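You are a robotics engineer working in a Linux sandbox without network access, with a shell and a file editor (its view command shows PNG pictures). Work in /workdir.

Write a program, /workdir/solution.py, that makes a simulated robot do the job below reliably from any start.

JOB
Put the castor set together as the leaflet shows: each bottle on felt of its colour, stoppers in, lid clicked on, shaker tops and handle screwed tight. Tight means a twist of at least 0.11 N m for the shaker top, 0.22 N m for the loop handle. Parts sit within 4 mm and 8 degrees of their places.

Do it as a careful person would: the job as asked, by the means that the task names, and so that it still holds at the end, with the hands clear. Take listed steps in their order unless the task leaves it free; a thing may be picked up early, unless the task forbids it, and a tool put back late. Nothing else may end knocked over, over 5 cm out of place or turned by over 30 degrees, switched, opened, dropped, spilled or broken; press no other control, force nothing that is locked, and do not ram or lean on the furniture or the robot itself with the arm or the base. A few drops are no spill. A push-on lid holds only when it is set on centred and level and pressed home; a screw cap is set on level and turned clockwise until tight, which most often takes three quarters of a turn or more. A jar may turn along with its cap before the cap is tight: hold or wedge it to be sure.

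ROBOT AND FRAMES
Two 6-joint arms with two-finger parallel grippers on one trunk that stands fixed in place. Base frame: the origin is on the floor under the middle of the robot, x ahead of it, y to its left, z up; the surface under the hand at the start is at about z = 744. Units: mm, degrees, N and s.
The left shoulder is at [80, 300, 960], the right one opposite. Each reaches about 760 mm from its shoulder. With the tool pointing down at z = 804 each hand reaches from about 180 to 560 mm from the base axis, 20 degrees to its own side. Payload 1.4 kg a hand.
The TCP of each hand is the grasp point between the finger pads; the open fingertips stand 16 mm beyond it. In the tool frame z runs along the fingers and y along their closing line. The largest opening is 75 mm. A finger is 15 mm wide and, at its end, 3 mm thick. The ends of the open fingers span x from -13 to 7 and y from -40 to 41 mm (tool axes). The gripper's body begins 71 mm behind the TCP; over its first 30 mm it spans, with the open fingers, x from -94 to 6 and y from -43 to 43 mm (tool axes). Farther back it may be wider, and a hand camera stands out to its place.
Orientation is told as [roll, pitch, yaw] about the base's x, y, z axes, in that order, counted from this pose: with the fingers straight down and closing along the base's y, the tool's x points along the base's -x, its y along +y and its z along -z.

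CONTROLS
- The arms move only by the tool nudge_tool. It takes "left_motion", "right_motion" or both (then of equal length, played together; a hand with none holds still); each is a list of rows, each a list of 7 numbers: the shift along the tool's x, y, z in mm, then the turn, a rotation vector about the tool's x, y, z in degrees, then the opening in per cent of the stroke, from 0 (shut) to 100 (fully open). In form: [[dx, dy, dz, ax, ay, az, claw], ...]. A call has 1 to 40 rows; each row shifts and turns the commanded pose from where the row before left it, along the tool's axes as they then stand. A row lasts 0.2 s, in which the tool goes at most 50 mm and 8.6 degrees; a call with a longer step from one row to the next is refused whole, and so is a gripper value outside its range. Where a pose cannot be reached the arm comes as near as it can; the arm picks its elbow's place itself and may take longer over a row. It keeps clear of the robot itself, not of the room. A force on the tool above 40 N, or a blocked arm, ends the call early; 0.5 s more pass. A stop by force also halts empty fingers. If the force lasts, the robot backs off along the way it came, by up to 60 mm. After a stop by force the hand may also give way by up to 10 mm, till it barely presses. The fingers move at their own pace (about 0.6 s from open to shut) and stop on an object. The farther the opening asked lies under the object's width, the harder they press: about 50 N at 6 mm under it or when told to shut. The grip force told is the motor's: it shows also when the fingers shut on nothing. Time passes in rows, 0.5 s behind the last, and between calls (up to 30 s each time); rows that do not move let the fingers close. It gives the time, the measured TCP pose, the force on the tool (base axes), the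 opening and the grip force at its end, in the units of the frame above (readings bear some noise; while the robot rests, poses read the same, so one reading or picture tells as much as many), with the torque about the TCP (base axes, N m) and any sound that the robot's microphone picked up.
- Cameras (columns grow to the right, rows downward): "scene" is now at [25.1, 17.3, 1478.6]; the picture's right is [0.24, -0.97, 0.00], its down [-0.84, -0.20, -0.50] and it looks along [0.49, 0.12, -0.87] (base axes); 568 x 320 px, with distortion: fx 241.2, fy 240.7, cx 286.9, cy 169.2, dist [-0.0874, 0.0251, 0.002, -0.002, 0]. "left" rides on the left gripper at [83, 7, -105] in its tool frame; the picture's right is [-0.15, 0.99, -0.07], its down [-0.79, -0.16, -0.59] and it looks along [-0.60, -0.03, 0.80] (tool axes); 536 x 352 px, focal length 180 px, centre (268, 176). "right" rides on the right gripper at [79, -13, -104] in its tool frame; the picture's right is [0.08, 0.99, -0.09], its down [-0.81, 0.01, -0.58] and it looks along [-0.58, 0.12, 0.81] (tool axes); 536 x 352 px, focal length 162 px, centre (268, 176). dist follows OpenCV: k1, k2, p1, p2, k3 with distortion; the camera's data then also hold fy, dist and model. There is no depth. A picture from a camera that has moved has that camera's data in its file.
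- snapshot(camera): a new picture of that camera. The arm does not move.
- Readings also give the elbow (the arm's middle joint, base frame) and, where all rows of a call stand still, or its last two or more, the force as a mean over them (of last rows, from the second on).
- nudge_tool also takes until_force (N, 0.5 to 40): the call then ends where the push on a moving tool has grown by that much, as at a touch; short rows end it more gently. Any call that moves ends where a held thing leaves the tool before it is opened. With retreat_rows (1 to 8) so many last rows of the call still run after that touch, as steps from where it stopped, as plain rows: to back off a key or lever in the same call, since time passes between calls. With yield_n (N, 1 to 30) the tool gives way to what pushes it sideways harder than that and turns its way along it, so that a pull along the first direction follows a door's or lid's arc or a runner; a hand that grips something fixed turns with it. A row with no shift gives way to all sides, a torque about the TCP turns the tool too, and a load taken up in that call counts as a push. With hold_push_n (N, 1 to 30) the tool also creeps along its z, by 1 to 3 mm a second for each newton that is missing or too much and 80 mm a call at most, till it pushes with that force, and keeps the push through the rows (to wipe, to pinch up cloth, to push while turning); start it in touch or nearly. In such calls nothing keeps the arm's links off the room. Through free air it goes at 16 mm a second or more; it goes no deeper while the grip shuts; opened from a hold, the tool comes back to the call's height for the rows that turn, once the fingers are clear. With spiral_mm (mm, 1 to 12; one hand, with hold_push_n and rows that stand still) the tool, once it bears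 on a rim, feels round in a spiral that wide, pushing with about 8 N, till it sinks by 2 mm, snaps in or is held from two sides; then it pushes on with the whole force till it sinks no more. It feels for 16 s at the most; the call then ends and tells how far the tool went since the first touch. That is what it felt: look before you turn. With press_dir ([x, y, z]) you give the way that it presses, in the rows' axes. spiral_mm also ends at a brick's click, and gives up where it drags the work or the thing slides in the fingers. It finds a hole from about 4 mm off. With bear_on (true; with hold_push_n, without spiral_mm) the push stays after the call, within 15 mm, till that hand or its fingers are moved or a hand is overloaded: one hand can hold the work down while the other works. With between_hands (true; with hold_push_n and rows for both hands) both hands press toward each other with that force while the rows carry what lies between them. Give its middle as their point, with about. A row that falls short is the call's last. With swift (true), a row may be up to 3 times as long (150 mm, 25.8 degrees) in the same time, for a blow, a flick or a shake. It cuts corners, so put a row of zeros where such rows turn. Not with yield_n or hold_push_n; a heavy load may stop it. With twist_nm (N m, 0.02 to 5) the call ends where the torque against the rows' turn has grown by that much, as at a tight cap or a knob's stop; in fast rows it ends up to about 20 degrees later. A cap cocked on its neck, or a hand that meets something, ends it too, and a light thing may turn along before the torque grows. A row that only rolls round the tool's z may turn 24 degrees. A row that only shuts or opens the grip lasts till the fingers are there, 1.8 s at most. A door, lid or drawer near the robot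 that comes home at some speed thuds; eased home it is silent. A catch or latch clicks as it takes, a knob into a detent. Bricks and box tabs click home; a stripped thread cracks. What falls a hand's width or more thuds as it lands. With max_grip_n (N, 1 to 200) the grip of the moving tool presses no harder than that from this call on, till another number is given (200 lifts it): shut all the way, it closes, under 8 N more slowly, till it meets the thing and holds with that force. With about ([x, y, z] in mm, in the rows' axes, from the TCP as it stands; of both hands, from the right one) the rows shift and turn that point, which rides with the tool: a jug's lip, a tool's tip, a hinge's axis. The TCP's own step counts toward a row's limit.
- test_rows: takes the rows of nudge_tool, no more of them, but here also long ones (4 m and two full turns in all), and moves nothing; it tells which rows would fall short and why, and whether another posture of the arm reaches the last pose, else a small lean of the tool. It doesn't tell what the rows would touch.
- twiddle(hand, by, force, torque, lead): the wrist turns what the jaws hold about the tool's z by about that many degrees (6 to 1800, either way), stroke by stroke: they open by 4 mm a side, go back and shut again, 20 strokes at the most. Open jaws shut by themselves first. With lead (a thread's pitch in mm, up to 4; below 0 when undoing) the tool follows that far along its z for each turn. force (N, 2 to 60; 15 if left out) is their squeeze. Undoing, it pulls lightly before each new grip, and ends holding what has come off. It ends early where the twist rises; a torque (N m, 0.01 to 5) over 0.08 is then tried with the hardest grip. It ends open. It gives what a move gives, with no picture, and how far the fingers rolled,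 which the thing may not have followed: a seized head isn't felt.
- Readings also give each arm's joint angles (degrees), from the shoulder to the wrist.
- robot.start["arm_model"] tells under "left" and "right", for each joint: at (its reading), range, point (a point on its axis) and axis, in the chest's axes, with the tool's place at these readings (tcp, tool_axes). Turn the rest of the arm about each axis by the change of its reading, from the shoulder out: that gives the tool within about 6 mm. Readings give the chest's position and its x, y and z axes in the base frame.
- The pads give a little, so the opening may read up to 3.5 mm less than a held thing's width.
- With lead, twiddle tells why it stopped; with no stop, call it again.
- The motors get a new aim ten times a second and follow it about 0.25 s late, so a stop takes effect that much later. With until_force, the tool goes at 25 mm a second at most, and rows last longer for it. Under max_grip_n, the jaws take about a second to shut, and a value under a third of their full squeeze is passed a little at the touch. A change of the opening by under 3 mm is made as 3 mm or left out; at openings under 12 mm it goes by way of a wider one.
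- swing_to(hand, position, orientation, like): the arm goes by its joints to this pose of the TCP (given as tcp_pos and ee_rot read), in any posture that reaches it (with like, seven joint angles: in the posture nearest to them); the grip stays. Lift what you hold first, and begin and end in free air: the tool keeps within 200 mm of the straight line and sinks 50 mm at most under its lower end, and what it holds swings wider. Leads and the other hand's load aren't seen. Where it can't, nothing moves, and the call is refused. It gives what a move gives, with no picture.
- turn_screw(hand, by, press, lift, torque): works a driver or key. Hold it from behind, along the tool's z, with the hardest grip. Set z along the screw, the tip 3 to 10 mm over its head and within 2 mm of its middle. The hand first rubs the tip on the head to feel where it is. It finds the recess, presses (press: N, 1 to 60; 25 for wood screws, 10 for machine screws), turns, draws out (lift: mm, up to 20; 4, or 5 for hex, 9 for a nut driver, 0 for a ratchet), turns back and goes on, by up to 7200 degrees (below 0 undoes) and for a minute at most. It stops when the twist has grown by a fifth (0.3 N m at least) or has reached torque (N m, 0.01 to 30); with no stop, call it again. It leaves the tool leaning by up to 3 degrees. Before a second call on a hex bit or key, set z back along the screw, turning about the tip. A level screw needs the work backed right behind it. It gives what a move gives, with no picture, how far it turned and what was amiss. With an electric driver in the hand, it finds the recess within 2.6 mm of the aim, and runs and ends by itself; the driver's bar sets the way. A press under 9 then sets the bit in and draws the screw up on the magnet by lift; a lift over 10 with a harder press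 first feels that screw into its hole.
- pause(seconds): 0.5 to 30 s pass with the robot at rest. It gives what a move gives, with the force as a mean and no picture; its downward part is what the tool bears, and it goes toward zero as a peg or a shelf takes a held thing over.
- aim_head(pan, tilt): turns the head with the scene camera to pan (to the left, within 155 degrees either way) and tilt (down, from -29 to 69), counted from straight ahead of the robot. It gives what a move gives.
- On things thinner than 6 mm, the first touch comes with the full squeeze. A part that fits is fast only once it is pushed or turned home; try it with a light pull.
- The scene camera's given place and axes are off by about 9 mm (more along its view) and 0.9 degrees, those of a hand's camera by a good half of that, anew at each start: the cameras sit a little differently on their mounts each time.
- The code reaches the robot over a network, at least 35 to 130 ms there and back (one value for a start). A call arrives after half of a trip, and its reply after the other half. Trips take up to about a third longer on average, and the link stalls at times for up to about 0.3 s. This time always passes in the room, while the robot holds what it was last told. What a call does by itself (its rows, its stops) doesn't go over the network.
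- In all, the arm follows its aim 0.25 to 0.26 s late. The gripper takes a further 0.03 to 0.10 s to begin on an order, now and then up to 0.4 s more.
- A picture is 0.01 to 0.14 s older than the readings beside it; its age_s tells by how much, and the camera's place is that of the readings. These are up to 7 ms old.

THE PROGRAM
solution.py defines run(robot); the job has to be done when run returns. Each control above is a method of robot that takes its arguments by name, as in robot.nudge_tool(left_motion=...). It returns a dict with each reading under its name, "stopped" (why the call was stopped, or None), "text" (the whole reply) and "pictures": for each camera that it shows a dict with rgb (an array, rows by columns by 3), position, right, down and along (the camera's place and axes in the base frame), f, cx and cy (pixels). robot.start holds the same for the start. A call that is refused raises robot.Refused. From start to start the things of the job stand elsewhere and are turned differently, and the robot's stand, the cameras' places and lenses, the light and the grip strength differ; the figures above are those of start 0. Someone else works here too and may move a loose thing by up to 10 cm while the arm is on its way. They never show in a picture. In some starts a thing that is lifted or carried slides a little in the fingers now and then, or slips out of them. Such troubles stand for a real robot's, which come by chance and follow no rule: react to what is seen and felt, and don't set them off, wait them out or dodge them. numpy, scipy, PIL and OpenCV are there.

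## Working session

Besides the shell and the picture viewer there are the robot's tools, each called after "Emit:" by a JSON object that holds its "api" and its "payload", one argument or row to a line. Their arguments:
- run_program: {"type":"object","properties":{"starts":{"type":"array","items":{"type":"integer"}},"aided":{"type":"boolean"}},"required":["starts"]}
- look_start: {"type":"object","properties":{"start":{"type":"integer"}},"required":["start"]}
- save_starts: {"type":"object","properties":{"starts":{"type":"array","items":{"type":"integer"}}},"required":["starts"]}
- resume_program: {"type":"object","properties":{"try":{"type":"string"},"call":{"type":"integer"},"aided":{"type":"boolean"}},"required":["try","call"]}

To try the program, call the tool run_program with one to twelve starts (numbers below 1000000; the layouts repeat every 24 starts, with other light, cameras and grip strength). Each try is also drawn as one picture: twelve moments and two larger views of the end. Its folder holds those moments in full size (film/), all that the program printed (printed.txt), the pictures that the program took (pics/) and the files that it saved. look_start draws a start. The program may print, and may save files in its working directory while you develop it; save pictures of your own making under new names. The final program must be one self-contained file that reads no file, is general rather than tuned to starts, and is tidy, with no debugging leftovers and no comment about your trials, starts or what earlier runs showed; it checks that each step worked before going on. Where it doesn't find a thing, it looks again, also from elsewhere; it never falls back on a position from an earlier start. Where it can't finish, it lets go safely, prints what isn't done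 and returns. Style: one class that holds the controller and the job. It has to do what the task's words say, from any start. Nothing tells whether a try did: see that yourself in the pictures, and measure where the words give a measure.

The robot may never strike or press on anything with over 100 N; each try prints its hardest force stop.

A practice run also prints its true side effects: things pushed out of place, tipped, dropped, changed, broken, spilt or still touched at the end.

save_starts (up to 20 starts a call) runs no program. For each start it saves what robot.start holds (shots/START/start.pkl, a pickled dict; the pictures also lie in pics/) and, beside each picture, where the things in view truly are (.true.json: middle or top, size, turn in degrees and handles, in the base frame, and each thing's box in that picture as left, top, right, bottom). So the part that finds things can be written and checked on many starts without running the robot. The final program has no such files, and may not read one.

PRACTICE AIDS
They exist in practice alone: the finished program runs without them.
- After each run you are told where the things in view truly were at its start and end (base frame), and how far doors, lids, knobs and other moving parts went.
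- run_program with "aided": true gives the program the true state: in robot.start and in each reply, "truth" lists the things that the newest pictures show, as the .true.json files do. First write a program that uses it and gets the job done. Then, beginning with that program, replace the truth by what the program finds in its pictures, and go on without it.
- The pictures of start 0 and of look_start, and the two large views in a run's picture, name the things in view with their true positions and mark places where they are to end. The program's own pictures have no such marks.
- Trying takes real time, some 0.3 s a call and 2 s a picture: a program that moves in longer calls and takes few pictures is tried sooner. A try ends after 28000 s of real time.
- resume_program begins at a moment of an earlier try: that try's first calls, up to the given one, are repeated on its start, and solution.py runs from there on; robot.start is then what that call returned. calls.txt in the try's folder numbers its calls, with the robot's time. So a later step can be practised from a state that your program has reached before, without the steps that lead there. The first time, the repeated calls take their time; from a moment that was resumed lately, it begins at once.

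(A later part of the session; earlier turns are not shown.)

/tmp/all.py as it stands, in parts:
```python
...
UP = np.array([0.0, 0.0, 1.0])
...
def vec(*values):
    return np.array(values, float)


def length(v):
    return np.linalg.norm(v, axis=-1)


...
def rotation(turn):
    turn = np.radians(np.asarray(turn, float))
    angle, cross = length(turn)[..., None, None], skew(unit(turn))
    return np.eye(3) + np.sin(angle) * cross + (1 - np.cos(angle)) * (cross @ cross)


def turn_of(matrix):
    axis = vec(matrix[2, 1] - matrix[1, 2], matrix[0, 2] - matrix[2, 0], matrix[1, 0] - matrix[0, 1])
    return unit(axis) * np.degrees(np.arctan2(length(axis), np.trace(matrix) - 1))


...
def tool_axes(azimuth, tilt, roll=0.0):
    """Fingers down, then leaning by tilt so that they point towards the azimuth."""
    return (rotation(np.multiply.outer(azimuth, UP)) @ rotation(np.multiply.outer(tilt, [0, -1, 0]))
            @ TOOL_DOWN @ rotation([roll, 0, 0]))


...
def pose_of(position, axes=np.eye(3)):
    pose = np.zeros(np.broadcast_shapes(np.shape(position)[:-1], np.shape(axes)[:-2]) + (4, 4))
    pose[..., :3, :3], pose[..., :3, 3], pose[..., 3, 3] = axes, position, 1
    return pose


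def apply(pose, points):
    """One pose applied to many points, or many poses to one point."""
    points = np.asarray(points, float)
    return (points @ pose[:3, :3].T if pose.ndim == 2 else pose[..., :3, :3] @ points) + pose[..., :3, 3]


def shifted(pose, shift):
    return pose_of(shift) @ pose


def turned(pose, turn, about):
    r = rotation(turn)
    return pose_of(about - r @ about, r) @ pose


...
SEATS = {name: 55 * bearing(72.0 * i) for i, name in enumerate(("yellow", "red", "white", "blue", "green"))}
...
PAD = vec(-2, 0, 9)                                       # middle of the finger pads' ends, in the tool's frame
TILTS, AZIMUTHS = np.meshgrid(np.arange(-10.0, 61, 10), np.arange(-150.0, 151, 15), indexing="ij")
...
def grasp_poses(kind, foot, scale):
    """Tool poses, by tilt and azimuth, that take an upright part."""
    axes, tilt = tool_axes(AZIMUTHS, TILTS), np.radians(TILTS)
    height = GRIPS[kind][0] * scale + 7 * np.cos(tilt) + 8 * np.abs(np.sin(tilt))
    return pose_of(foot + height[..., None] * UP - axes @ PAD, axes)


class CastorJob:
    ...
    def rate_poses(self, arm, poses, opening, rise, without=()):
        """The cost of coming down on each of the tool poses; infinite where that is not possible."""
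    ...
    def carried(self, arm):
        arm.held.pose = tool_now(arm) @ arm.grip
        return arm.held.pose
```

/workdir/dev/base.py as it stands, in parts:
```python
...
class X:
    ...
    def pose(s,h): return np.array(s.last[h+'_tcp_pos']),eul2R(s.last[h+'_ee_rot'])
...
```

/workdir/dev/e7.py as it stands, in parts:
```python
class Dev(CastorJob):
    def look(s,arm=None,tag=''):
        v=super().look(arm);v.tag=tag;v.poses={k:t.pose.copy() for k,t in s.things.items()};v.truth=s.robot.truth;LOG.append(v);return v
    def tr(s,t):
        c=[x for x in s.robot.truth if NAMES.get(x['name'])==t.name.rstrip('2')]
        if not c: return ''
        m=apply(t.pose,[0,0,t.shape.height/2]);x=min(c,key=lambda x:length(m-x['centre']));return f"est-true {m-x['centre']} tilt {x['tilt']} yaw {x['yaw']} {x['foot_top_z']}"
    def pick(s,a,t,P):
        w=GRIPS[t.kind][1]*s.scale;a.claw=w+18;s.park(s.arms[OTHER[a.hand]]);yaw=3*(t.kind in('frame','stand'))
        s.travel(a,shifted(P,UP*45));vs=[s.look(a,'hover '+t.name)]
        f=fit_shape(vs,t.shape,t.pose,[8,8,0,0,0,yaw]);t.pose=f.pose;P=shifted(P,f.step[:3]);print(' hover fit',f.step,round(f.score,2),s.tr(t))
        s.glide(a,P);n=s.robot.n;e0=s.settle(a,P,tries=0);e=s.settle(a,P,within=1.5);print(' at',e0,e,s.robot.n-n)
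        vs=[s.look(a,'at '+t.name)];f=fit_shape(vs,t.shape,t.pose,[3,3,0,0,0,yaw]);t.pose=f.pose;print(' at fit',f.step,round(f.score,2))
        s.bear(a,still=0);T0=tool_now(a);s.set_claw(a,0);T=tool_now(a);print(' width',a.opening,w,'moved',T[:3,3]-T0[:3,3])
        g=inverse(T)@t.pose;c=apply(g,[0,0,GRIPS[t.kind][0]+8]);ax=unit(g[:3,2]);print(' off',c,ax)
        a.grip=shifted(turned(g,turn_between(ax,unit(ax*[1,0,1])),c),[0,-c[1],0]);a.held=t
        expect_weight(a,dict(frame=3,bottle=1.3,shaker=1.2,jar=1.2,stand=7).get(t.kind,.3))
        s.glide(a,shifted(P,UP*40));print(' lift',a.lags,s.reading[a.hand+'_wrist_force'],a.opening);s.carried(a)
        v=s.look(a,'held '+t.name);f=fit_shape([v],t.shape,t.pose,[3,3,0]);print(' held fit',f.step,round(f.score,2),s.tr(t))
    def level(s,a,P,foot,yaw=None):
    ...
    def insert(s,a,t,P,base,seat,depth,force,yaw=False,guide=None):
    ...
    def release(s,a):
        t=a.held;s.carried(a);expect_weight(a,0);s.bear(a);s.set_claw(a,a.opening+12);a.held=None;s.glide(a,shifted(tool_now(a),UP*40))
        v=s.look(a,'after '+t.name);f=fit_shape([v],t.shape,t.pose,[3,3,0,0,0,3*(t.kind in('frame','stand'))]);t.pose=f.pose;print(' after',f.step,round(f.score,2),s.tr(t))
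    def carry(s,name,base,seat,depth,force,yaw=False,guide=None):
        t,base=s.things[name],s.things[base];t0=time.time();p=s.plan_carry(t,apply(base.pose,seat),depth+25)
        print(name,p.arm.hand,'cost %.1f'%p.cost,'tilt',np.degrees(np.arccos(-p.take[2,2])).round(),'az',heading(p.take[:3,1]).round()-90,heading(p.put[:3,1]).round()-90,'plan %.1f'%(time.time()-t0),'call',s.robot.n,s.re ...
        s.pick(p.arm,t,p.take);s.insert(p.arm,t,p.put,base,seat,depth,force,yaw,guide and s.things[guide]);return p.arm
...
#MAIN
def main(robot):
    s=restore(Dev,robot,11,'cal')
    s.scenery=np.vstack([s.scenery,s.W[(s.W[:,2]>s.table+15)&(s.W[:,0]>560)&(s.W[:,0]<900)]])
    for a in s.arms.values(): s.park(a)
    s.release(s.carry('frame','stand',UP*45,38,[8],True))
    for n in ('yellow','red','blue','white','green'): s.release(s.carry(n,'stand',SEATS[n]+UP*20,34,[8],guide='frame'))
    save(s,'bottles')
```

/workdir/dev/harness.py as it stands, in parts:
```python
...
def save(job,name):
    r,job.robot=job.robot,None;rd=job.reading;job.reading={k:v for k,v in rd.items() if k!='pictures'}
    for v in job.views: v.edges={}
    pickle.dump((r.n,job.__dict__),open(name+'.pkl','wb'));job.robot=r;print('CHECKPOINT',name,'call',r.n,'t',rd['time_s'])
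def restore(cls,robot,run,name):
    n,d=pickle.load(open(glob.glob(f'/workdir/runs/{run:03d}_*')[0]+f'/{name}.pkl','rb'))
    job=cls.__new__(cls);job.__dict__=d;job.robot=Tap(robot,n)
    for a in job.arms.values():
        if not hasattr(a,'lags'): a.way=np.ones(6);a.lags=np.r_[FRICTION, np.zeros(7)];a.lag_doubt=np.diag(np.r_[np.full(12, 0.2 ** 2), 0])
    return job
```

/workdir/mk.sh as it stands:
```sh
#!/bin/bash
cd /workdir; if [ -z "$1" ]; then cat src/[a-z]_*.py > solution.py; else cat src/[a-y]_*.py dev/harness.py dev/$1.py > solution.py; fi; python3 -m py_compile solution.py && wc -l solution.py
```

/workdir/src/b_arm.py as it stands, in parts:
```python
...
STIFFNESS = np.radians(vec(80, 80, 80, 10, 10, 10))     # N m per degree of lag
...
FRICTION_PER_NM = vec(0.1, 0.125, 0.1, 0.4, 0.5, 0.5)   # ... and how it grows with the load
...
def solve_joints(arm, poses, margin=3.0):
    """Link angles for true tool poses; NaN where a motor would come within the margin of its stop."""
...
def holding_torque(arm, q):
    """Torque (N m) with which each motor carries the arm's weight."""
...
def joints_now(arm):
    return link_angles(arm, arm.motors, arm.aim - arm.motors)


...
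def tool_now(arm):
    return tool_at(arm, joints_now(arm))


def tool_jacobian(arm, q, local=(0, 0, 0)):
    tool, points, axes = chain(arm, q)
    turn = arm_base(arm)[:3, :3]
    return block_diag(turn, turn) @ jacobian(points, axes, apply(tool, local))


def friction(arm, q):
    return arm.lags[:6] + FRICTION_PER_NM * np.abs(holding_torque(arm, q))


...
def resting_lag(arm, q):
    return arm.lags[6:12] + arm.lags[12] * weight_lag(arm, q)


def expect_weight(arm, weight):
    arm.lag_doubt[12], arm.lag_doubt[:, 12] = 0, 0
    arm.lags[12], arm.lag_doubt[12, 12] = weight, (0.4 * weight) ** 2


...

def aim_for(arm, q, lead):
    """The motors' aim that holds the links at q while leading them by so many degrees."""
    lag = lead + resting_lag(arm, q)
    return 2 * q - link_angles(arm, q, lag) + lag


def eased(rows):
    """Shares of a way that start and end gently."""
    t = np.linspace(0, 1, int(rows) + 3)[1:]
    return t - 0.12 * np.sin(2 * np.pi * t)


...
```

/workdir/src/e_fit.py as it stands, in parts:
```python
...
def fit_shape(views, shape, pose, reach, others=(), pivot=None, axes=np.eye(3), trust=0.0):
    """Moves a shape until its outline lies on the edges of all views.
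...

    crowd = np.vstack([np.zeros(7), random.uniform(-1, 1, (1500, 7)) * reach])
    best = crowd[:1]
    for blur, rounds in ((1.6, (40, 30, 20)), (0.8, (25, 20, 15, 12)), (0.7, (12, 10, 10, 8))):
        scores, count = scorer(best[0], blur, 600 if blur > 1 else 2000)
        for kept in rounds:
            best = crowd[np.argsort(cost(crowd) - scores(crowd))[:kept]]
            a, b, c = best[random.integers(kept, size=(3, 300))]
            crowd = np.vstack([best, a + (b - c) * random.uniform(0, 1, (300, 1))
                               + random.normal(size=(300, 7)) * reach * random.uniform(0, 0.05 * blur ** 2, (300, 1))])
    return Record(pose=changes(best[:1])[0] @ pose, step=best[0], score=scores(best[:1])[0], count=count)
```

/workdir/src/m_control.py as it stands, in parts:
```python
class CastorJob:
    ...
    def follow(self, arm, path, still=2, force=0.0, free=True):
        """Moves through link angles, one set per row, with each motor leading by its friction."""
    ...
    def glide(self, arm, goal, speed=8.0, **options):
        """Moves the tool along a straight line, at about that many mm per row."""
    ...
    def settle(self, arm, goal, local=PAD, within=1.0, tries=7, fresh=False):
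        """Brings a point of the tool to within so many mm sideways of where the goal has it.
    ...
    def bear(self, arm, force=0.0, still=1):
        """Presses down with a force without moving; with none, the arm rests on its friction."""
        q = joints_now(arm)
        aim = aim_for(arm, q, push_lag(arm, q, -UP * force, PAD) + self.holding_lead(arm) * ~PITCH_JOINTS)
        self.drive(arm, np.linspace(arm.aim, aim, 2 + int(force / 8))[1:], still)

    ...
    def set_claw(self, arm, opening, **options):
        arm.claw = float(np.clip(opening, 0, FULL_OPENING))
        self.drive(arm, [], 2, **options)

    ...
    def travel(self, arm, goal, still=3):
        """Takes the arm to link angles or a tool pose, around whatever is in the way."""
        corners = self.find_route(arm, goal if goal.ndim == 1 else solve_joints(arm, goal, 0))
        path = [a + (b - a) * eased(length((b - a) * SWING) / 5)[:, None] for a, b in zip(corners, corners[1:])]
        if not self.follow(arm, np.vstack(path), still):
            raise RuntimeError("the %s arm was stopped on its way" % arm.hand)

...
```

```bash
cd /workdir
python3 - <<'E'
f=open('src/e_fit.py').read()
f=f.replace('''            crowd = np.vstack([best, a + (b - c) * random.uniform(0, 1, (300, 1))
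                               + random.normal(size=(300, 7)) * reach * random.uniform(0, 0.05 * blur ** 2, (300, 1))])
''','''            jitter = random.normal(size=(300, 7)) * reach * random.uniform(0, 0.06 * blur ** 2, (300, 1))
            crowd = np.vstack([best, np.clip(a + (b - c) * random.uniform(0, 1, (300, 1)) + jitter, -reach, reach)])
''');open('src/e_fit.py','w').write(f)
b=open('src/b_arm.py').read()
b=b.replace('def aim_for(','''def felt_wrench(arm, sliding):
    """Force and torque that the pads exert, from the motors' lag less the friction of the sliding joints."""
    q = joints_now(arm)
    lag = arm.aim - arm.motors - resting_lag(arm, q)
    rub = arm.lags[:6] + FRICTION_PER_NM * np.abs(holding_torque(arm, q) + STIFFNESS * (lag - arm.way * friction(arm, q)))
    doubt = np.where(sliding, 0.12, 0.7) * rub
    model = tool_jacobian(arm, q, PAD).T * np.repeat([np.degrees(1e-3), 1], 3) / (STIFFNESS * doubt)[:, None]
    expected = np.diag(vec(10, 10, 30, 0.3, 0.3, 1) ** -2)
    return np.linalg.solve(model.T @ model + expected, model.T @ ((lag - sliding * arm.way * rub) / doubt))


def aim_for(''');open('src/b_arm.py','w').write(b)
e=open('dev/e7.py').read().split('#MAIN')[0]
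e+='''
def main(robot):
    s=restore(Dev,robot,14,'bottles');a=s.arms['left'];st=s.things['stand'];vs=[]
    for az,tl in((-80,10),(-40,25),(0,25),(45,15)):
        s.travel(a,pose_of(st.pose[:3,3]+UP*160,tool_axes(az,tl)));vs.append(s.look(a,'set'))
    for n in SEATS: s.things[n].pose=st.pose@pose_of(SEATS[n]+UP*16)
    for n in SEATS:
        t=s.things[n];f=fit_shape(vs,t.shape,t.pose,[3,3,0],[s.things[x] for x in SEATS if x!=n]);t.pose=f.pose;print(n,f.step[:3],round(f.score,2),s.tr(t))
    s.release(s.carry('stopper2','red',UP*89,15,[8,16,25]))
    s.release(s.carry('lid','blue',UP*72,10,[4,8,12,16,20,25,30]))
    save(s,'lid')
    t=s.things['top'];b=s.things['white'];foot=apply(b.pose,UP*80)
    tk=grasp_poses('top',t.pose[:3,3],s.scale);pu=grasp_poses('top',foot,s.scale);c1=s.rate_poses(a,tk,50,45,[t]);c2=s.rate_poses(a,pu,48,30,[t])
    for i in range(6): print(TILTS[i,0],round(c1[i].min(),1),''.join('.' if c>30 else str(min(9,int(c))) for c in c2[i]))
    i=3;ok=np.nonzero(c2[i]<9)[0];runs=max(np.split(ok,np.nonzero(np.diff(ok)>1)[0]+1),key=len);hi,lo=runs[-1],runs[0]
    s.pick(a,t,tk[i,c1[i].argmin()]);s.insert(a,t,pu[i,hi],b,UP*80,10,[5])
    save(s,'top')
    c=b.pose[:3,3];span=15*(hi-lo)
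    def tru():
        x=[min([x for x in s.robot.truth if x['name']==n],key=lambda x:length(c-x['centre'])) for n in('shaker top','white salt shaker')];return [(y['yaw'],y['tilt'],y['foot_top_z'][0]) for y in x]
    for k in range(5):
        P=tool_now(a);P=shifted(P,(c-apply(P,PAD))*[1,1,0]) if k else shifted(P,(c-s.carried(a)[:3,3])*[1,1,0]);tight=False
        for an in range(0,span,15):
            P=shifted(P,UP*(tool_now(a)[2,3]-P[2,3]));m=a.motors
            s.follow(a,solve_joints(a,turned(P,-UP*(an+vec(5,10,15))[:,None],c),-3),1,8,False)
            w=felt_wrench(a,a.way*(a.motors-m)>.4);N=tool_now(a);Gl=turned(P,-UP*(an+15),c)
            print(k,an+15,'F',w[:3],'tz %.3f'%w[5],'read',s.reading['left_wrist_torque'][2],'off',apply(N,PAD)-apply(Gl,PAD),turn_of(N[:3,:3]@Gl[:3,:3].T),'z %.1f'%apply(N,PAD)[2],a.opening,tru())
            if w[5]<-.35: tight=True;break
        if tight: break
        s.bear(a);a.held=None;expect_weight(a,0);s.set_claw(a,48);P=shifted(pu[i,hi],np.r_[c[:2],apply(N,PAD)[2]]-apply(pu[i,hi],PAD))
        s.follow(a,solve_joints(a,turned(P,-UP*(span*(1-eased(span/7)))[:,None],c),-3));print(' back',s.settle(a,P),tru());s.bear(a,0,0);s.set_claw(a,0)
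    s.bear(a);a.held=None;s.set_claw(a,48);s.glide(a,shifted(tool_now(a),UP*50));s.look(a,'end')
'''
open('dev/e9.py','w').write(e)
E
./mk.sh e9
```

```text
1140 solution.py
```

Emit:
{"api": "resume_program", "payload": {
  "try": "014_start0",
  "call": 256,
  "aided": true
}}

```text
start 0: the program ran to its end; ended at 685 s after 170 calls; force stops 0; side effects: castor mustard is still touched; picture: runs/015_start0/film.png
truly, at the start (base frame, mm): castor stand middle [485.0, 175.0, 788.0], turned 105.0 degrees; bottle frame middle [377.0, -186.0, 759.0], turned 10.0 degrees; red vinegar bottle middle [384.0, 407.0, 800.0], turned 62.0 degrees; yellow oil bottle middle [278.0, 338.0, 800.0], turned -9.0 degrees; green pepper shaker middle [431.0, 451.0, 792.0], turned 131.0 degrees; white salt shaker middle [252.0, 416.0, 792.0], turned 66.0 degrees; blue mustard jar middle [616.0, 405.0, 788.0], turned -3.0 degrees; glass stopper middle [642.0, -122.0, 767.0], turned 47.0 degrees; glass stopper middle [503.0, -217.0, 767.0], turned -47.0 degrees; shaker top middle [411.0, -61.0, 756.0], turned 122.0 degrees; shaker top middle [324.0, -51.0, 756.0], turned -51.0 degrees; mustard lid middle [336.0, 132.0, 761.0], turned -24.0 degrees; loop handle middle [619.0, -1.0, 755.0], turned -53.0 degrees; stopper holder middle [605.0, -198.0, 759.0], turned -52.0 degrees
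truly, at the end (base frame, mm): castor stand middle [485.0, 175.0, 788.0], turned 105.0 degrees; bottle frame middle [488.0, 171.0, 808.0], turned 33.0 degrees; red vinegar bottle middle [429.0, 197.0, 817.0], turned 17.0 degrees; yellow oil bottle middle [488.0, 234.0, 817.0], turned -46.0 degrees; green pepper shaker middle [541.0, 190.0, 809.0], turned 176.0 degrees; white salt shaker middle [447.0, 130.0, 809.0], turned -22.0 degrees; blue mustard jar middle [513.0, 129.0, 849.0], turned -135.0 degrees; glass stopper middle [642.0, -122.0, 767.0], turned 47.0 degrees; glass stopper middle [446.0, 131.0, 865.0], turned -48.0 degrees; shaker top middle [672.0, 150.0, 758.0], turned 89.0 degrees; shaker top middle [324.0, -51.0, 756.0], turned -51.0 degrees; mustard lid middle [542.0, 191.0, 865.0], turned -26.0 degrees; loop handle middle [619.0, -1.0, 755.0], turned -53.0 degrees; leaflet middle [786.0, 94.0, 876.0], turned -85.0 degrees; stopper holder middle [605.0, -198.0, 759.0], turned -52.0 degrees
 761.0)]
1 60 F [ 0.5  0.7 -6.7] tz -0.136 read 0.17 off [-0.5 -3.6  0.3] [-0.7 -0.3  0.6] z 838.9 0.0 [(89.0, 156, 737.0), (-22.0, 0, 761.0)]
1 75 F [-0.3  1.3 -7. ] tz -0.221 read 0.22 off [-0.9 -3.4 -0.1] [-0.6 -0.   1. ] z 838.8 0.0 [(89.0, 156, 737.0), (-22.0, 0, 761.0)]
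1 90 F [-1.2  1.6 -3.1] tz -0.141 read 0.16 off [-0.3 -3.8  0.6] [-0.4 -0.4  0.3] z 839.3 0.0 [(89.0, 156, 737.0), (-22.0, 0, 761.0)]
1 105 F [-1.2  1.6 -8.9] tz -0.146 read 0.25 off [-0.7 -3.6 -0.7] [-0.3  0.5  0.7] z 838.6 0.0 [(89.0, 156, 737.0), (-22.0, 0, 761.0)]
1 120 F [ 0.3  1.3 -8.5] tz -0.252 read 0.25 off [-0.1 -3.7  0.1] [-0.2  0.2  1. ] z 838.7 0.0 [(89.0, 156, 737.0), (-22.0, 0, 761.0)]
1 135 F [-1.2  1.5 -9.2] tz -0.112 read 0.23 off [-0.8 -3.2 -0. ] [-0.1  0.5  0.7] z 838.6 0.0 [(89.0, 156, 737.0), (-22.0, 0, 761.0)]
1 150 F [ 2.2  1.4 -8. ] tz -0.290 read 0.19 off [-0.7 -3.3  0.2] [-0.1  0.1  0.7] z 838.8 0.0 [(89.0, 156, 737.0), (-22.0, 0, 761.0)]
1 165 F [-1.2  2.4 -9.5] tz -0.065 read 0.2 off [-1.5 -2.9 -0.3] [0.2 0.6 0.6] z 838.5 0.0 [(89.0, 156, 737.0), (-22.0, 0, 761.0)]
 back [-0.6  1.2 -0.4  0.1 -0.  -0.1] [(89.0, 156, 737.0), (-22.0, 0, 761.0)]
2 15 F [-0.1  1.8 -7.2] tz -0.212 read 0.17 off [-0.8 -2.4 -0.3] [-0.3 -0.2  0.8] z 838.6 0.0 [(89.0, 156, 737.0), (-22.0, 0, 761.0)]
2 30 F [-1.   2.5 -7.7] tz -0.273 read 0.18 off [-0.2 -3.   0.1] [-0.3 -0.3  0.8] z 838.7 0.0 [(89.0, 156, 737.0), (-22.0, 0, 761.0)]
2 45 F [ 2.2  0.1 -6.1] tz -0.127 read 0.21 off [-1.  -2.7  0.3] [-0.5 -0.4  0.9] z 839.0 0.0 [(89.0, 156, 737.0), (-22.0, 0, 761.0)]
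2 60 F [-1.3  1.5 -7.4] tz -0.176 read 0.19 off [-0.  -3.2 -0.3] [-0.4 -0.2  0.6] z 838.7 0.0 [(89.0, 156, 737.0), (-22.0, 0, 761.0)]
2 75 F [ 0.8  1.2 -6.6] tz -0.225 read 0.23 off [-0.9 -3.2  0.1] [-0.2 -0.3  0.9] z 838.8 0.0 [(89.0, 156, 737.0), (-22.0, 0, 761.0)]
2 90 F [ 1.1  1.  -8.3] tz -0.207 read 0.22 off [-0.1 -3.5 -0. ] [-0.1 -0.   0.8] z 838.8 0.0 [(89.0, 156, 737.0), (-22.0, 0, 761.0)]
2 105 F [ 4.   0.1 -7.6] tz -0.277 read 0.19 off [-0.1 -4.1  0.5] [-0.3 -0.3  0.6] z 839.3 0.0 [(89.0, 156, 737.0), (-22.0, 0, 761.0)]
2 120 F [ 1.8  0.8 -7.9] tz -0.248 read 0.24 off [ 0.1 -3.3 -0.2] [-0.1 -0.1  0.7] z 839.0 0.0 [(89.0, 156, 737.0), (-22.0, 0, 761.0)]
2 135 F [-0.8  2.4 -8.9] tz -0.136 read 0.2 off [-0.1 -3.4 -0.4] [0.2 0.2 0.6] z 838.6 0.0 [(89.0, 156, 737.0), (-22.0, 0, 761.0)]
2 150 F [ 4.2  0.9 -7.5] tz -0.363 read 0.19 off [-0.4 -3.3  0.4] [-0.1 -0.2  0.5] z 839.0 0.0 [(89.0, 156, 737.0), (-22.0, 0, 761.0)]
```

```bash
cd /workdir; sed 's/array//g; s/ 0\. /0 /g; s/  */ /g' runs/015_start0/printed.txt | head -n -18 | cut -c1-170
```

```text
yellow [-1.3 -0.2 0 ] 0.41 est-true [-59.7 -38.1 0.7] tilt 0 yaw -46.0 [761.0, 873.0]
red [ 0.3 -0.1 0 ] 0.28 est-true [ 19.2 -67.2 0.7] tilt 0 yaw 16.0 [761.0, 873.0]
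white [-0.8 0.4 0 ] 0.2 est-true [68.7 -3. 1.2] tilt 0 yaw -25.0 [761.0, 858.0]
blue [ 0.5 -0.6 0 ] 0.2 est-true [25.7 64.2 0.9] tilt 0 yaw -18.0 [761.0, 849.0]
green [-0.1 -1.2 0 ] 0.28 est-true [-53.2 42.2 1.2] tilt 0 yaw 176.0 [761.0, 858.0]
stopper2 left cost 10.3 tilt 50.0 az -30.0 -30.0 plan 0.3 call 264 424.8
 hover fit [0.9 0.10 0 0 0 0 ] 0.38 est-true [0.8 0.1 0.3] tilt 0 yaw -47.0 [744.0, 791.0]
 at [ 6.7 -0.2 8.2 -0.7 -0.6 0.3] [-0.2 -0.4 -0.8 0.2 -0.1 -0.2] 2
 at fit [-2.9 0.6 0 0 0 0 0 ] 0.32
 width 22.6 23.71111111111111 moved [-0.1 -0.1 0.2]
 off [ 1.7 -2.1 8.2] [-0.8 -0. -0.6]
 lift [ 0.4 0.4 0.2 1. 1.1 1. -0.1 -0.2 -0.7 0 -0. -0.1 0.5] [-0.5, -0.8, -3.6] 22.6
 held fit [-0.4 1.3 0 0 0 0 0 ] 0.27 est-true [-1.1 1.4 -0.4] tilt 1 yaw -48.0 [780.0, 828.0]
 base fit [-1.9 0.9 0 0 0 0 0 ] 0.27 est-true [ 17.2 -66.3 0.7] tilt 0 yaw 16.0 [761.0, 873.0]
 held fit [-1. 1.6 0 0 0 0 0 ] 0.17 est-true [-2.9 0 2.7] tilt 1 yaw -48.0 [902.0, 950.0]
 settled [ 0.4 -0.3 0.1 0.1 0.1 0.1] 6
 held [0.2 0.5] 0.14 guide [0.4 0.1] 0.25 est-true [-1.8 -0.1 2.4] tilt 1 yaw -48.0 [874.0, 922.0]
 dip True (([-1.8, 0.6, 11.1]), ([0.2, 0.6])) 16.166666666666664 [-2.7, 0.4, 0.1]
 down (([ 0.5, -0.2, 0.2]), ([-0.2, -0.2])) [0.3, 0.0, 2.2]
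 press 8 (([ -9.8, 3.1, -12. ]), ([0.8, 2.4])) [1.7, 0.8, 3.8]
 press 16 (([-10.8, 1.3, -12. ]), ([0.6, 2.4])) [2.9, -0.1, 11.8]
 press 25 (([-12.3, 0.7, -15.4]), ([0.7, 2.8])) [3.1, -1.8, 19.1]
 after [3. 3.0 0.0 0. 0.] -0.0 est-true [-7.9 2.1 0.9] tilt 0 yaw -48.0 [842.0, 889.0]
lid left cost 10.4 tilt 10.0 az -15.0 -15.0 plan 0.4 call 294 474.9
 hover fit [ 1.4 -0.4 0 0 0 0 0 ] 0.58 est-true [ 1.2 -0.6 0.2] tilt 0 yaw -24.0 [744.0, 779.0]
 at [ 0.5 0.7 -0.6 0 0.1 -0. ] [ 0.5 0.7 -0.6 0 0.1 -0. ] 0
 at fit [-0.3 -0.3 0 0 0 0 0 ] 0.53
 width 39.7 40.955555555555556 moved [0. 0 0.1]
 off [-2. 0.2 9.4] [-0.2 -0. -1. ]
 lift [ 0.5 0.5 0.6 0.9 1.2 1. 0 -0.1 -0.4 0.1 0.1 0 0.3] [-0.7, -0.5, -3.0] 39.7
 held fit [0.4 0.80 0 0 0 0 ] 0.39 est-true [ 0.8 -1.2 0.4] tilt 0 yaw -24.0 [782.0, 817.0]
 base fit [ 1.7 -0.7 0 0 0 0 0 ] 0.33 est-true [28.4 63.5 0.9] tilt 0 yaw -18.0 [761.0, 849.0]
 held fit [0.1 0.90 0 0 0 0 ] 0.43 est-true [-0.1 -0.8 1.1] tilt 1 yaw -24.0 [871.0, 907.0]
 settled [ 0.2 0 -1.2 0.3 0.2 0 ] 6
 held [0.1 0.8] 0.42 guide [-3. 1.8] 0.42 est-true [-0.3 -0.7 1. ] tilt 1 yaw -24.0 [853.0, 889.0]
 dip False (([-0.6, 0.1, 8.3]), ([-0.2, 0.1])) 10.777777777777777 [-1.8, 0.3, 2.6]
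 settled [-2.3 0 -4.3 -0. 0.6 0 ] 7
 held [0.9 0.2] 0.33 guide [-2.9 0.9] 0.36 est-true [-0.5 -0.7 0.2] tilt 4 yaw -25.0 [856.0, 894.0]
 dip False (([ 4.8, -0.3, 18.2]), ([-0.2, -1. ])) 10.777777777777777 [-2.9, 1.7, 7.5]
 settled [ 0.5 0.3 -0. -0.1 -0. 0.1] 6
 held [ 1. -0.2] 0.29 guide [-0.7 0.3] 0.46 est-true [-1. -0.1 0.9] tilt 5 yaw -25.0 [850.0, 890.0]
 dip False (([-1.5, -0.4, 8.7]), ([0.2, 0.1])) 10.777777777777777 [0.1, -0.4, 3.6]
 settled [-0.2 0 -0.1 0 -0.1 -0. ] 3
 held [0.9 0.3] 0.35 guide [-3. 1.4] 0.41 est-true [-0.9 -0.2 1. ] tilt 3 yaw -25.0 [851.0, 889.0]
 dip True (([1.4, 1.4, 8.2]), ([0. , 0.1])) 10.777777777777777 [-9.0, 1.6, 2.1]
 down (([1.5, 1.5, 8.1]), ([-0.1, -0.6])) [6.2, -0.9, 2.0]
 press 4 (([0.6, 1.2, 8.2]), ([-0.2, -0.5])) [-7.7, 3.0, -0.9]
 press 8 (([0.9, 1.3, 8.2]), ([-0.2, -0.5])) [-0.7, 0.9, 4.3]
 press 12 (([1. , 0.9, 8.1]), ([-0.2, -0.6])) [-1.6, 1.3, 7.4]
 press 16 (([1.2, 0.5, 7.4]), ([-0.3, -0.6])) [-0.9, 0.6, 13.8]
 press 20 (([1.4, 0.2, 7.3]), ([-0.3, -0.6])) [-3.9, 1.1, 15.7]
 press 25 (([2. , 0.1, 7.5]), ([-0.3, -0.7])) [-1.1, -0.3, 22.0]
 press 30 (([0.9, 0.1, 4.2]), ([-0.2, -0.3])) [-4.2, 1.4, 25.8]
 after [ 1.6 -1.4 0 0 0 0 0 ] 0.53 est-true [ 4.8 -2.7 -3.7] tilt 0 yaw -26.0 [847.0, 882.0]
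CHECKPOINT lid call 360 t 570.7
-10.0 5.5 .55............55....
0.0 5.6 .555..........555....
10.0 5.0 ..55444444444455.....
20.0 4.9 ...544444444445......
30.0 4.9 ...544444444445......
40.0 5.0 ...544444444445......
 hover fit [0 -0.5 0 0 0 0 0 ] 0.55 est-true [-0.4 -0.6 0.8] tilt 0 yaw 122.0 [744.0, 769.0]
 at [-0.5 0.9 -2.1 0.2 0.3 -0. ] [-0. -0.6 0.3 -0.1 0.1 -0. ] 1
 at fit [ 1.3 -0.3 0 0 0 0 0 ] 0.49
 width 32.5 33.41111111111111 moved [0.10 0 ]
 off [-4.2 0 9.7] [-0.3 0 -0.9]
 lift [ 0.4 0.4 0.5 0.9 1.1 0.8 -0.1 0.1 -0.7 0.2 0.1 -0.1 0.3] [1.2, -1.1, -2.3] 32.5
 held fit [0.1 1. 0 0 0 0 0 ] 0.52 est-true [ 1.4 -1.4 1.1] tilt 0 yaw 121.0 [788.0, 813.0]
 base fit [0.3 2.10 0 0 0 0 ] 0.27 est-true [69. -1.9 1.2] tilt 0 yaw -22.0 [761.0, 858.0]
 held fit [-0.7 -0.9 0 0 0 0 0 ] 0.41 est-true [-0.4 -0.3 2.1] tilt 1 yaw -134.0 [877.0, 903.0]
 settled [ 0.1 0.2 -0.7 0.2 0.3 -0. ] 3
 held [-1.5 -1.1] 0.25 guide [ 1.7 -0.5] 0.39 est-true [ 1.3 -0.2 1.8] tilt 0 yaw -133.0 [860.0, 885.0]
 dip True (([-2.5, 0.8, 3.9]), ([0.3, 0.8])) 10.777777777777777 [-7.7, 3.8, -1.1]
 down (([0.3, 0.3, 3.2]), ([ 0.2, -0.1])) [7.2, -3.3, 2.8]
 press 5 (([0.3,0 , 3.5]), ([0 , -0.2])) [-0.3, 0.0, 2.0]
CHECKPOINT top call 380 t 602.4
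0 15 F [-1.8 2.7 -8.5] tz -0.264 read 0.09 off [-1.4 -1. -0.5] [0.2 0.1 0.4] z 863.2 32.5 [(-148.0, 0, 849.0), (-22.0, 0, 761.0)]
0 30 F [-1.4 2.4 -8.4] tz -0.192 read 0.08 off [-2. -0.2 0.2] [0.4 0.2 0.2] z 863.4 32.5 [(-163.0, 0, 849.0), (-22.0, 0, 761.0)]
0 45 F [-3.3 2.6 -9.3] tz -0.252 read 0.15 off [-1.8 -0.7 -0.2] [0.5 0.3 0.3] z 863.2 32.5 [(-178.0, 0, 849.0), (-22.0, 0, 761.0)]
0 60 F [ 0.9 0.8 -6.8] tz -0.120 read 0.12 off [-1.7 -1.6 0.2] [ 0.2 -0.2 0.4] z 863.5 32.5 [(167.0, 0, 849.0), (-22.0, 0, 761.0)]
0 75 F [-1.1 0.9 -7.8] tz -0.077 read 0.13 off [-1.7 0.7 -0.1] [0.4 0.2 0.3] z 863.4 32.5 [(152.0, 0, 849.0), (-22.0, 0, 761.0)]
0 90 F [ 0.2 -0. -9. ] tz -0.071 read 0.1 off [-0.5 1.8 0.2] [0.5 0.3 0.5] z 863.6 32.5 [(137.0, 0, 849.0), (-22.0, 0, 761.0)]
0 105 F [-0.2 -0.4 -8.9] tz -0.026 read 0.09 off [ 0.2 3.6 -0.2] [0.7 0.3 0.5] z 863.5 32.5 [(122.0, 0, 849.0), (-22.0, 0, 761.0)]
0 120 F [-2.6 0.5 -9.9] tz 0.005 read 0.11 off [ 1.5 4.1 -0.2] [1.1 0.2 0.7] z 863.3 32.5 [(107.0, 0, 849.0), (-22.0, 0, 761.0)]
0 135 F [-2.6 0.5 -9.9] tz 0.054 read 0.1 off [ 2. 2.5 -0.1] [0.70 0.5] z 863.3 32.5 [(92.0, 0, 849.0), (-22.0, 0, 761.0)]
0 150 F [-1.9 1.2 -9.8] tz 0.091 read 0.15 off [1.7 1.2 0.2] [ 0.4 -0. 0.2] z 863.5 32.5 [(77.0, 1, 849.0), (-22.0, 0, 761.0)]
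0 165 F [ 0.3 0.6 -8.4] tz -0.077 read 0.09 off [ 3. 1.5 -0.2] [ 0.3 -0.5 0.4] z 863.4 32.5 [(62.0, 1, 849.0), (-22.0, 0, 761.0)]
 back [ 0.4 -0.5 -0.7 -0.3 -0.2 0.1] [(89.0, 156, 737.0), (-22.0, 0, 761.0)]
1 15 F [-0. -0.7 -1.6] tz -0.009 read 0.05 off [ -9.5 0.6 -20.7] [0.4 3. 0.2] z 843.3 0.0 [(89.0, 156, 737.0), (-22.0, 0, 761.0)]
1 30 F [ 1.4 -0.1 -5.4] tz 0.025 read 0.14 off [-3.8 -2.3 -4. ] [-0.3 0.6 0 ] z 839.4 0.0 [(89.0, 156, 737.0), (-22.0, 0, 761.0)]
1 45 F [-2.6 2. -8. ] tz -0.228 read 0.21 off [-0.3 -3.3 -0.9] [-0.6 0 0.6] z 838.6 0.0 [(89.0, 156, 737.0), (-22.0, 0, 761.0)]
1 60 F [ 0.5 0.7 -6.7] tz -0.136 read 0.17 off [-0.5 -3.6 0.3] [-0.7 -0.3 0.6] z 838.9 0.0 [(89.0, 156, 737.0), (-22.0, 0, 761.0)]
```

```bash
cd /workdir && python3 - <<'E'
b=open('src/b_arm.py').read()
i,j=b.index('def felt_wrench'),b.index('def aim_for');open('src/b_arm.py','w').write(b[:i]+b[j:])
e=open('dev/e9.py').read()
e=e.replace("s.things[n].pose=st.pose@pose_of(SEATS[n]+UP*16)","s.things[n].pose=st.pose@pose_of(rotation(-72*UP)@SEATS[n]+UP*16)")
e=e.replace("w=felt_wrench(a,a.way*(a.motors-m)>.4);","w=-np.r_[s.reading['left_wrist_force'],s.reading['left_wrist_torque']];").replace("'tz %.3f'%w[5],'read',s.reading['left_wrist_torque'][2],","'tz %.2f'%w[5],").replace(",turn_of(N[:3,:3]@Gl[:3,:3].T),'z",",'z")
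e=e.replace("if w[5]<-.35:","if w[5]<-.45 or a.opening<20:")
e=e.replace("    s.release(s.carry('stopper2'","    save(s,'seen')\n    s.release(s.carry('stopper2'")
for k in ("print(' hover fit'","print(' at',","print(' off'","print(' lift'","print(' held fit'"): e=e.replace(k,'0 and '+k)
open('dev/e9.py','w').write(e)
E
./mk.sh e9
```

```text
1130 solution.py
```

Emit:
{"api": "resume_program", "payload": {
  "try": "014_start0",
  "call": 256,
  "aided": true
}}

```text
start 0: the program ran to its end; ended at 583 s after 97 calls; force stops 0; side effects: none; picture: runs/016_start0/film.png
truly, at the start (base frame, mm): castor stand middle [485.0, 175.0, 788.0], turned 105.0 degrees; bottle frame middle [377.0, -186.0, 759.0], turned 10.0 degrees; red vinegar bottle middle [384.0, 407.0, 800.0], turned 62.0 degrees; yellow oil bottle middle [278.0, 338.0, 800.0], turned -9.0 degrees; green pepper shaker middle [431.0, 451.0, 792.0], turned 131.0 degrees; white salt shaker middle [252.0, 416.0, 792.0], turned 66.0 degrees; blue mustard jar middle [616.0, 405.0, 788.0], turned -3.0 degrees; glass stopper middle [642.0, -122.0, 767.0], turned 47.0 degrees; glass stopper middle [503.0, -217.0, 767.0], turned -47.0 degrees; shaker top middle [411.0, -61.0, 756.0], turned 122.0 degrees; shaker top middle [324.0, -51.0, 756.0], turned -51.0 degrees; mustard lid middle [336.0, 132.0, 761.0], turned -24.0 degrees; loop handle middle [619.0, -1.0, 755.0], turned -53.0 degrees; stopper holder middle [605.0, -198.0, 759.0], turned -52.0 degrees
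truly, at the end (base frame, mm): castor stand middle [485.0, 175.0, 788.0], turned 105.0 degrees; bottle frame middle [487.0, 171.0, 808.0], turned 33.0 degrees; red vinegar bottle middle [430.0, 196.0, 817.0], turned 13.0 degrees; yellow oil bottle middle [488.0, 234.0, 817.0], turned -46.0 degrees; green pepper shaker middle [541.0, 191.0, 809.0], turned 176.0 degrees; white salt shaker middle [448.0, 129.0, 809.0], turned -25.0 degrees; blue mustard jar middle [492.0, 41.0, 764.0], turned 112.0 degrees; glass stopper middle [642.0, -122.0, 767.0], turned 47.0 degrees; glass stopper middle [430.0, 196.0, 881.0], turned -34.0 degrees; shaker top middle [411.0, -61.0, 756.0], turned 122.0 degrees; shaker top middle [324.0, -51.0, 756.0], turned -51.0 degrees; mustard lid middle [274.0, 143.0, 761.0], turned -24.0 degrees; loop handle middle [618.0, 2.0, 755.0], turned -50.0 degrees; leaflet middle [786.0, 94.0, 876.0], turned -85.0 degrees; stopper holder middle [605.0, -198.0, 759.0], turned -52.0 degrees
.3, -0.1])) [0.8, 0.7, 13.4]
 press 25 (array([-7.2, -2.3, -0.1]), array([-0.1,  1.3])) [3.1, -0.8, 18.7]
 after [3.  0.6 0.  0.  0.  0.  0. ] 0.18 est-true [-6.2 -2.   0.2] tilt 3 yaw -34.0 [856.0, 905.0]
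lid left cost 10.2 tilt 10.0 az -30.0 -30.0 plan 0.4 call 289 467.1
 at fit [ 3. -3.  0.  0.  0.  0.  0.] 0.03
 width 0.0 40.955555555555556 moved [ 0.2  0.3 -0.1]
 base fit [ 1.6 -2.   0.   0.   0.   0.   0. ] 0.36 est-true [ 1.6 -1.5  0.9] tilt 0 yaw -18.0 [761.0, 849.0]
 settled [-0.2  0.2 -1.1  0.1 -0.   0.1] 4
   held [-0.2 -2. ] 0.01 guide [ 0.5 -0.3] 0.43 est-true [245.4 -19.  111. ] tilt 0 yaw -24.0 [744.0, 779.0]
 dip True (array([-1.1,  0.5,  5.7]), array([0.2, 0.7])) 10.777777777777777 [-7.0, 2.3, -1.4]
 down (array([-0.9,  0.9, -4.7]), array([0.2, 0.5])) [7.2, -2.3, -0.3]
 press 4 (array([-0.5,  0. , -4.4]), array([0. , 0.2])) [0.0, 0.6, 1.0]
 press 8 (array([-3.7,  1.6, -9.1]), array([0.2, 1. ])) [0.7, 0.6, 2.7]
 press 12 (array([-3.5,  0.8, -9.8]), array([0.3, 0.9])) [5.5, -1.6, 13.4]
 press 16 (array([ -3.4,   0.9, -10.2]), array([0.3, 0.9])) [1.2, -0.1, 14.4]
 press 20 (array([ -3.5,   0.6, -10.2]), array([0.3, 0.9])) [4.5, -0.9, 19.5]
 press 25 (array([ -4.8,   0.9, -12. ]), array([0.3, 1.2])) [1.5, 0.4, 23.3]
 press 30 (array([ -3.6,  -0. , -11.6]), array([0.2, 0.9])) [2.5, -1.0, 28.3]
 after [2.6 1.  0.  0.  0.  0.  0. ] 0.1 est-true [243.9 -17.7  84.4] tilt 0 yaw -24.0 [744.0, 779.0]
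CHECKPOINT lid call 318 t 516.7
-10.0 5.5 .54445......55.......
0.0 5.6 .5444444444444998....
10.0 5.0 .5444444444444446....
20.0 4.9 ..44444444444445.....
30.0 4.9 ..54444444444445.....
40.0 5.0 ..9944459844444......
 at fit [-0.7 -1.9  0.   0.   0.   0.   0. ] 0.56
 width 0.0 33.41111111111111 moved [0.1 0.  0. ]
solution.py:191: RuntimeWarning: invalid value encountered in divide
  lean = np.angle(span / (upper + fore * np.exp(1j * elbow)))
 base fit [0. 0. 0. 0. 0. 0. 0.] 0.0 est-true [-0.2 -0.2  1.2] tilt 0 yaw -25.0 [761.0, 858.0]
 settled [-1.1  0.2 -2.4  0.3  0.3 -0.1] 7
   held [0.9 0.6] 0.21 guide [-1.1 -0.5] 0.55 est-true [ 38.3 189.4 120.4] tilt 0 yaw 122.0 [744.0, 769.0]
 dip True (array([-1.1, -0.2,  5.8]), array([0.3, 0.6])) 10.777777777777777 [-0.8, 0.3, 1.5]
 down (array([-0.9,  1.3, -1.6]), array([0.1, 0.3])) [7.5, -4.0, 2.5]
 press 5 (array([-0.2, -1. , -1.7]), array([-0.1, -0. ])) [1.1, -0.9, 2.0]
CHECKPOINT top call 348 t 577.0
0 15 F [-6.2  3.4 -1. ] tz -0.05 off [ -7.7   3.8 -22.5] z 902.6 0.0 [(122.0, 0, 744.0), (-25.0, 0, 761.0)]
```

```bash
cd /workdir; head -c -2400 runs/016_start0/printed.txt | sed 's/array//g; s/  */ /g'  | cut -c1-170
```

```text
yellow [-0.1 -1. 0. ] 0.41 est-true [-0.2 -0.7 0.7] tilt 0 yaw -46.0 [761.0, 873.0]
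red [-1.1 -0.2 0. ] 0.43 est-true [-0.5 0. 0.7] tilt 0 yaw 16.0 [761.0, 873.0]
white [-0.1 -0.1 0. ] 0.53 est-true [-0.2 -0.2 1.2] tilt 0 yaw -25.0 [761.0, 858.0]
blue [-0.4 0.9 0. ] 0.32 est-true [0. 0.5 0.9] tilt 0 yaw -18.0 [761.0, 849.0]
green [-0.9 0.6 0. ] 0.35 est-true [0.2 0.3 1.2] tilt 0 yaw 176.0 [761.0, 858.0]
CHECKPOINT seen call 264 t 424.9
stopper2 left cost 10.3 tilt 50.0 az -30.0 -15.0 plan 0.2 call 264 424.9
 at fit [-3. 1.2 0. 0. 0. 0. 0. ] 0.28
 width 22.0 23.71111111111111 moved [ 0.1 -0.1 0.2]
 base fit [-1.1 -0.3 0. 0. 0. 0. 0. ] 0.54 est-true [-1.6 -0.3 0.7] tilt 0 yaw 16.0 [761.0, 873.0]
 settled [-0.5 0.1 -0.6 0.2 -0. -0.1] 3
 held [0.4 0.6] 0.2 guide [ 2.6 -1.4] 0.5 est-true [-3.6 -0.5 3.1] tilt 0 yaw -32.0 [874.0, 922.0]
 dip True (([-0.7, 0.3, 12.7]), ([0.1, 0.7])) 16.166666666666664 [-3.0, 1.3, -0.2]
 down (([ 6.8, -2. , 12.4]), ([-0.6, -2. ])) [-3.6, 1.9, 8.9]
 press 8 (([ 4.6, -2.3, 10.8]), ([-0.5, -1.6])) [0.4, 0.2, 7.2]
 press 16 (([-2.2, -2.1, 7.3]), ([-0.3, -0.1])) [0.8, 0.7, 13.4]
 press 25 (([-7.2, -2.3, -0.1]), ([-0.1, 1.3])) [3.1, -0.8, 
```

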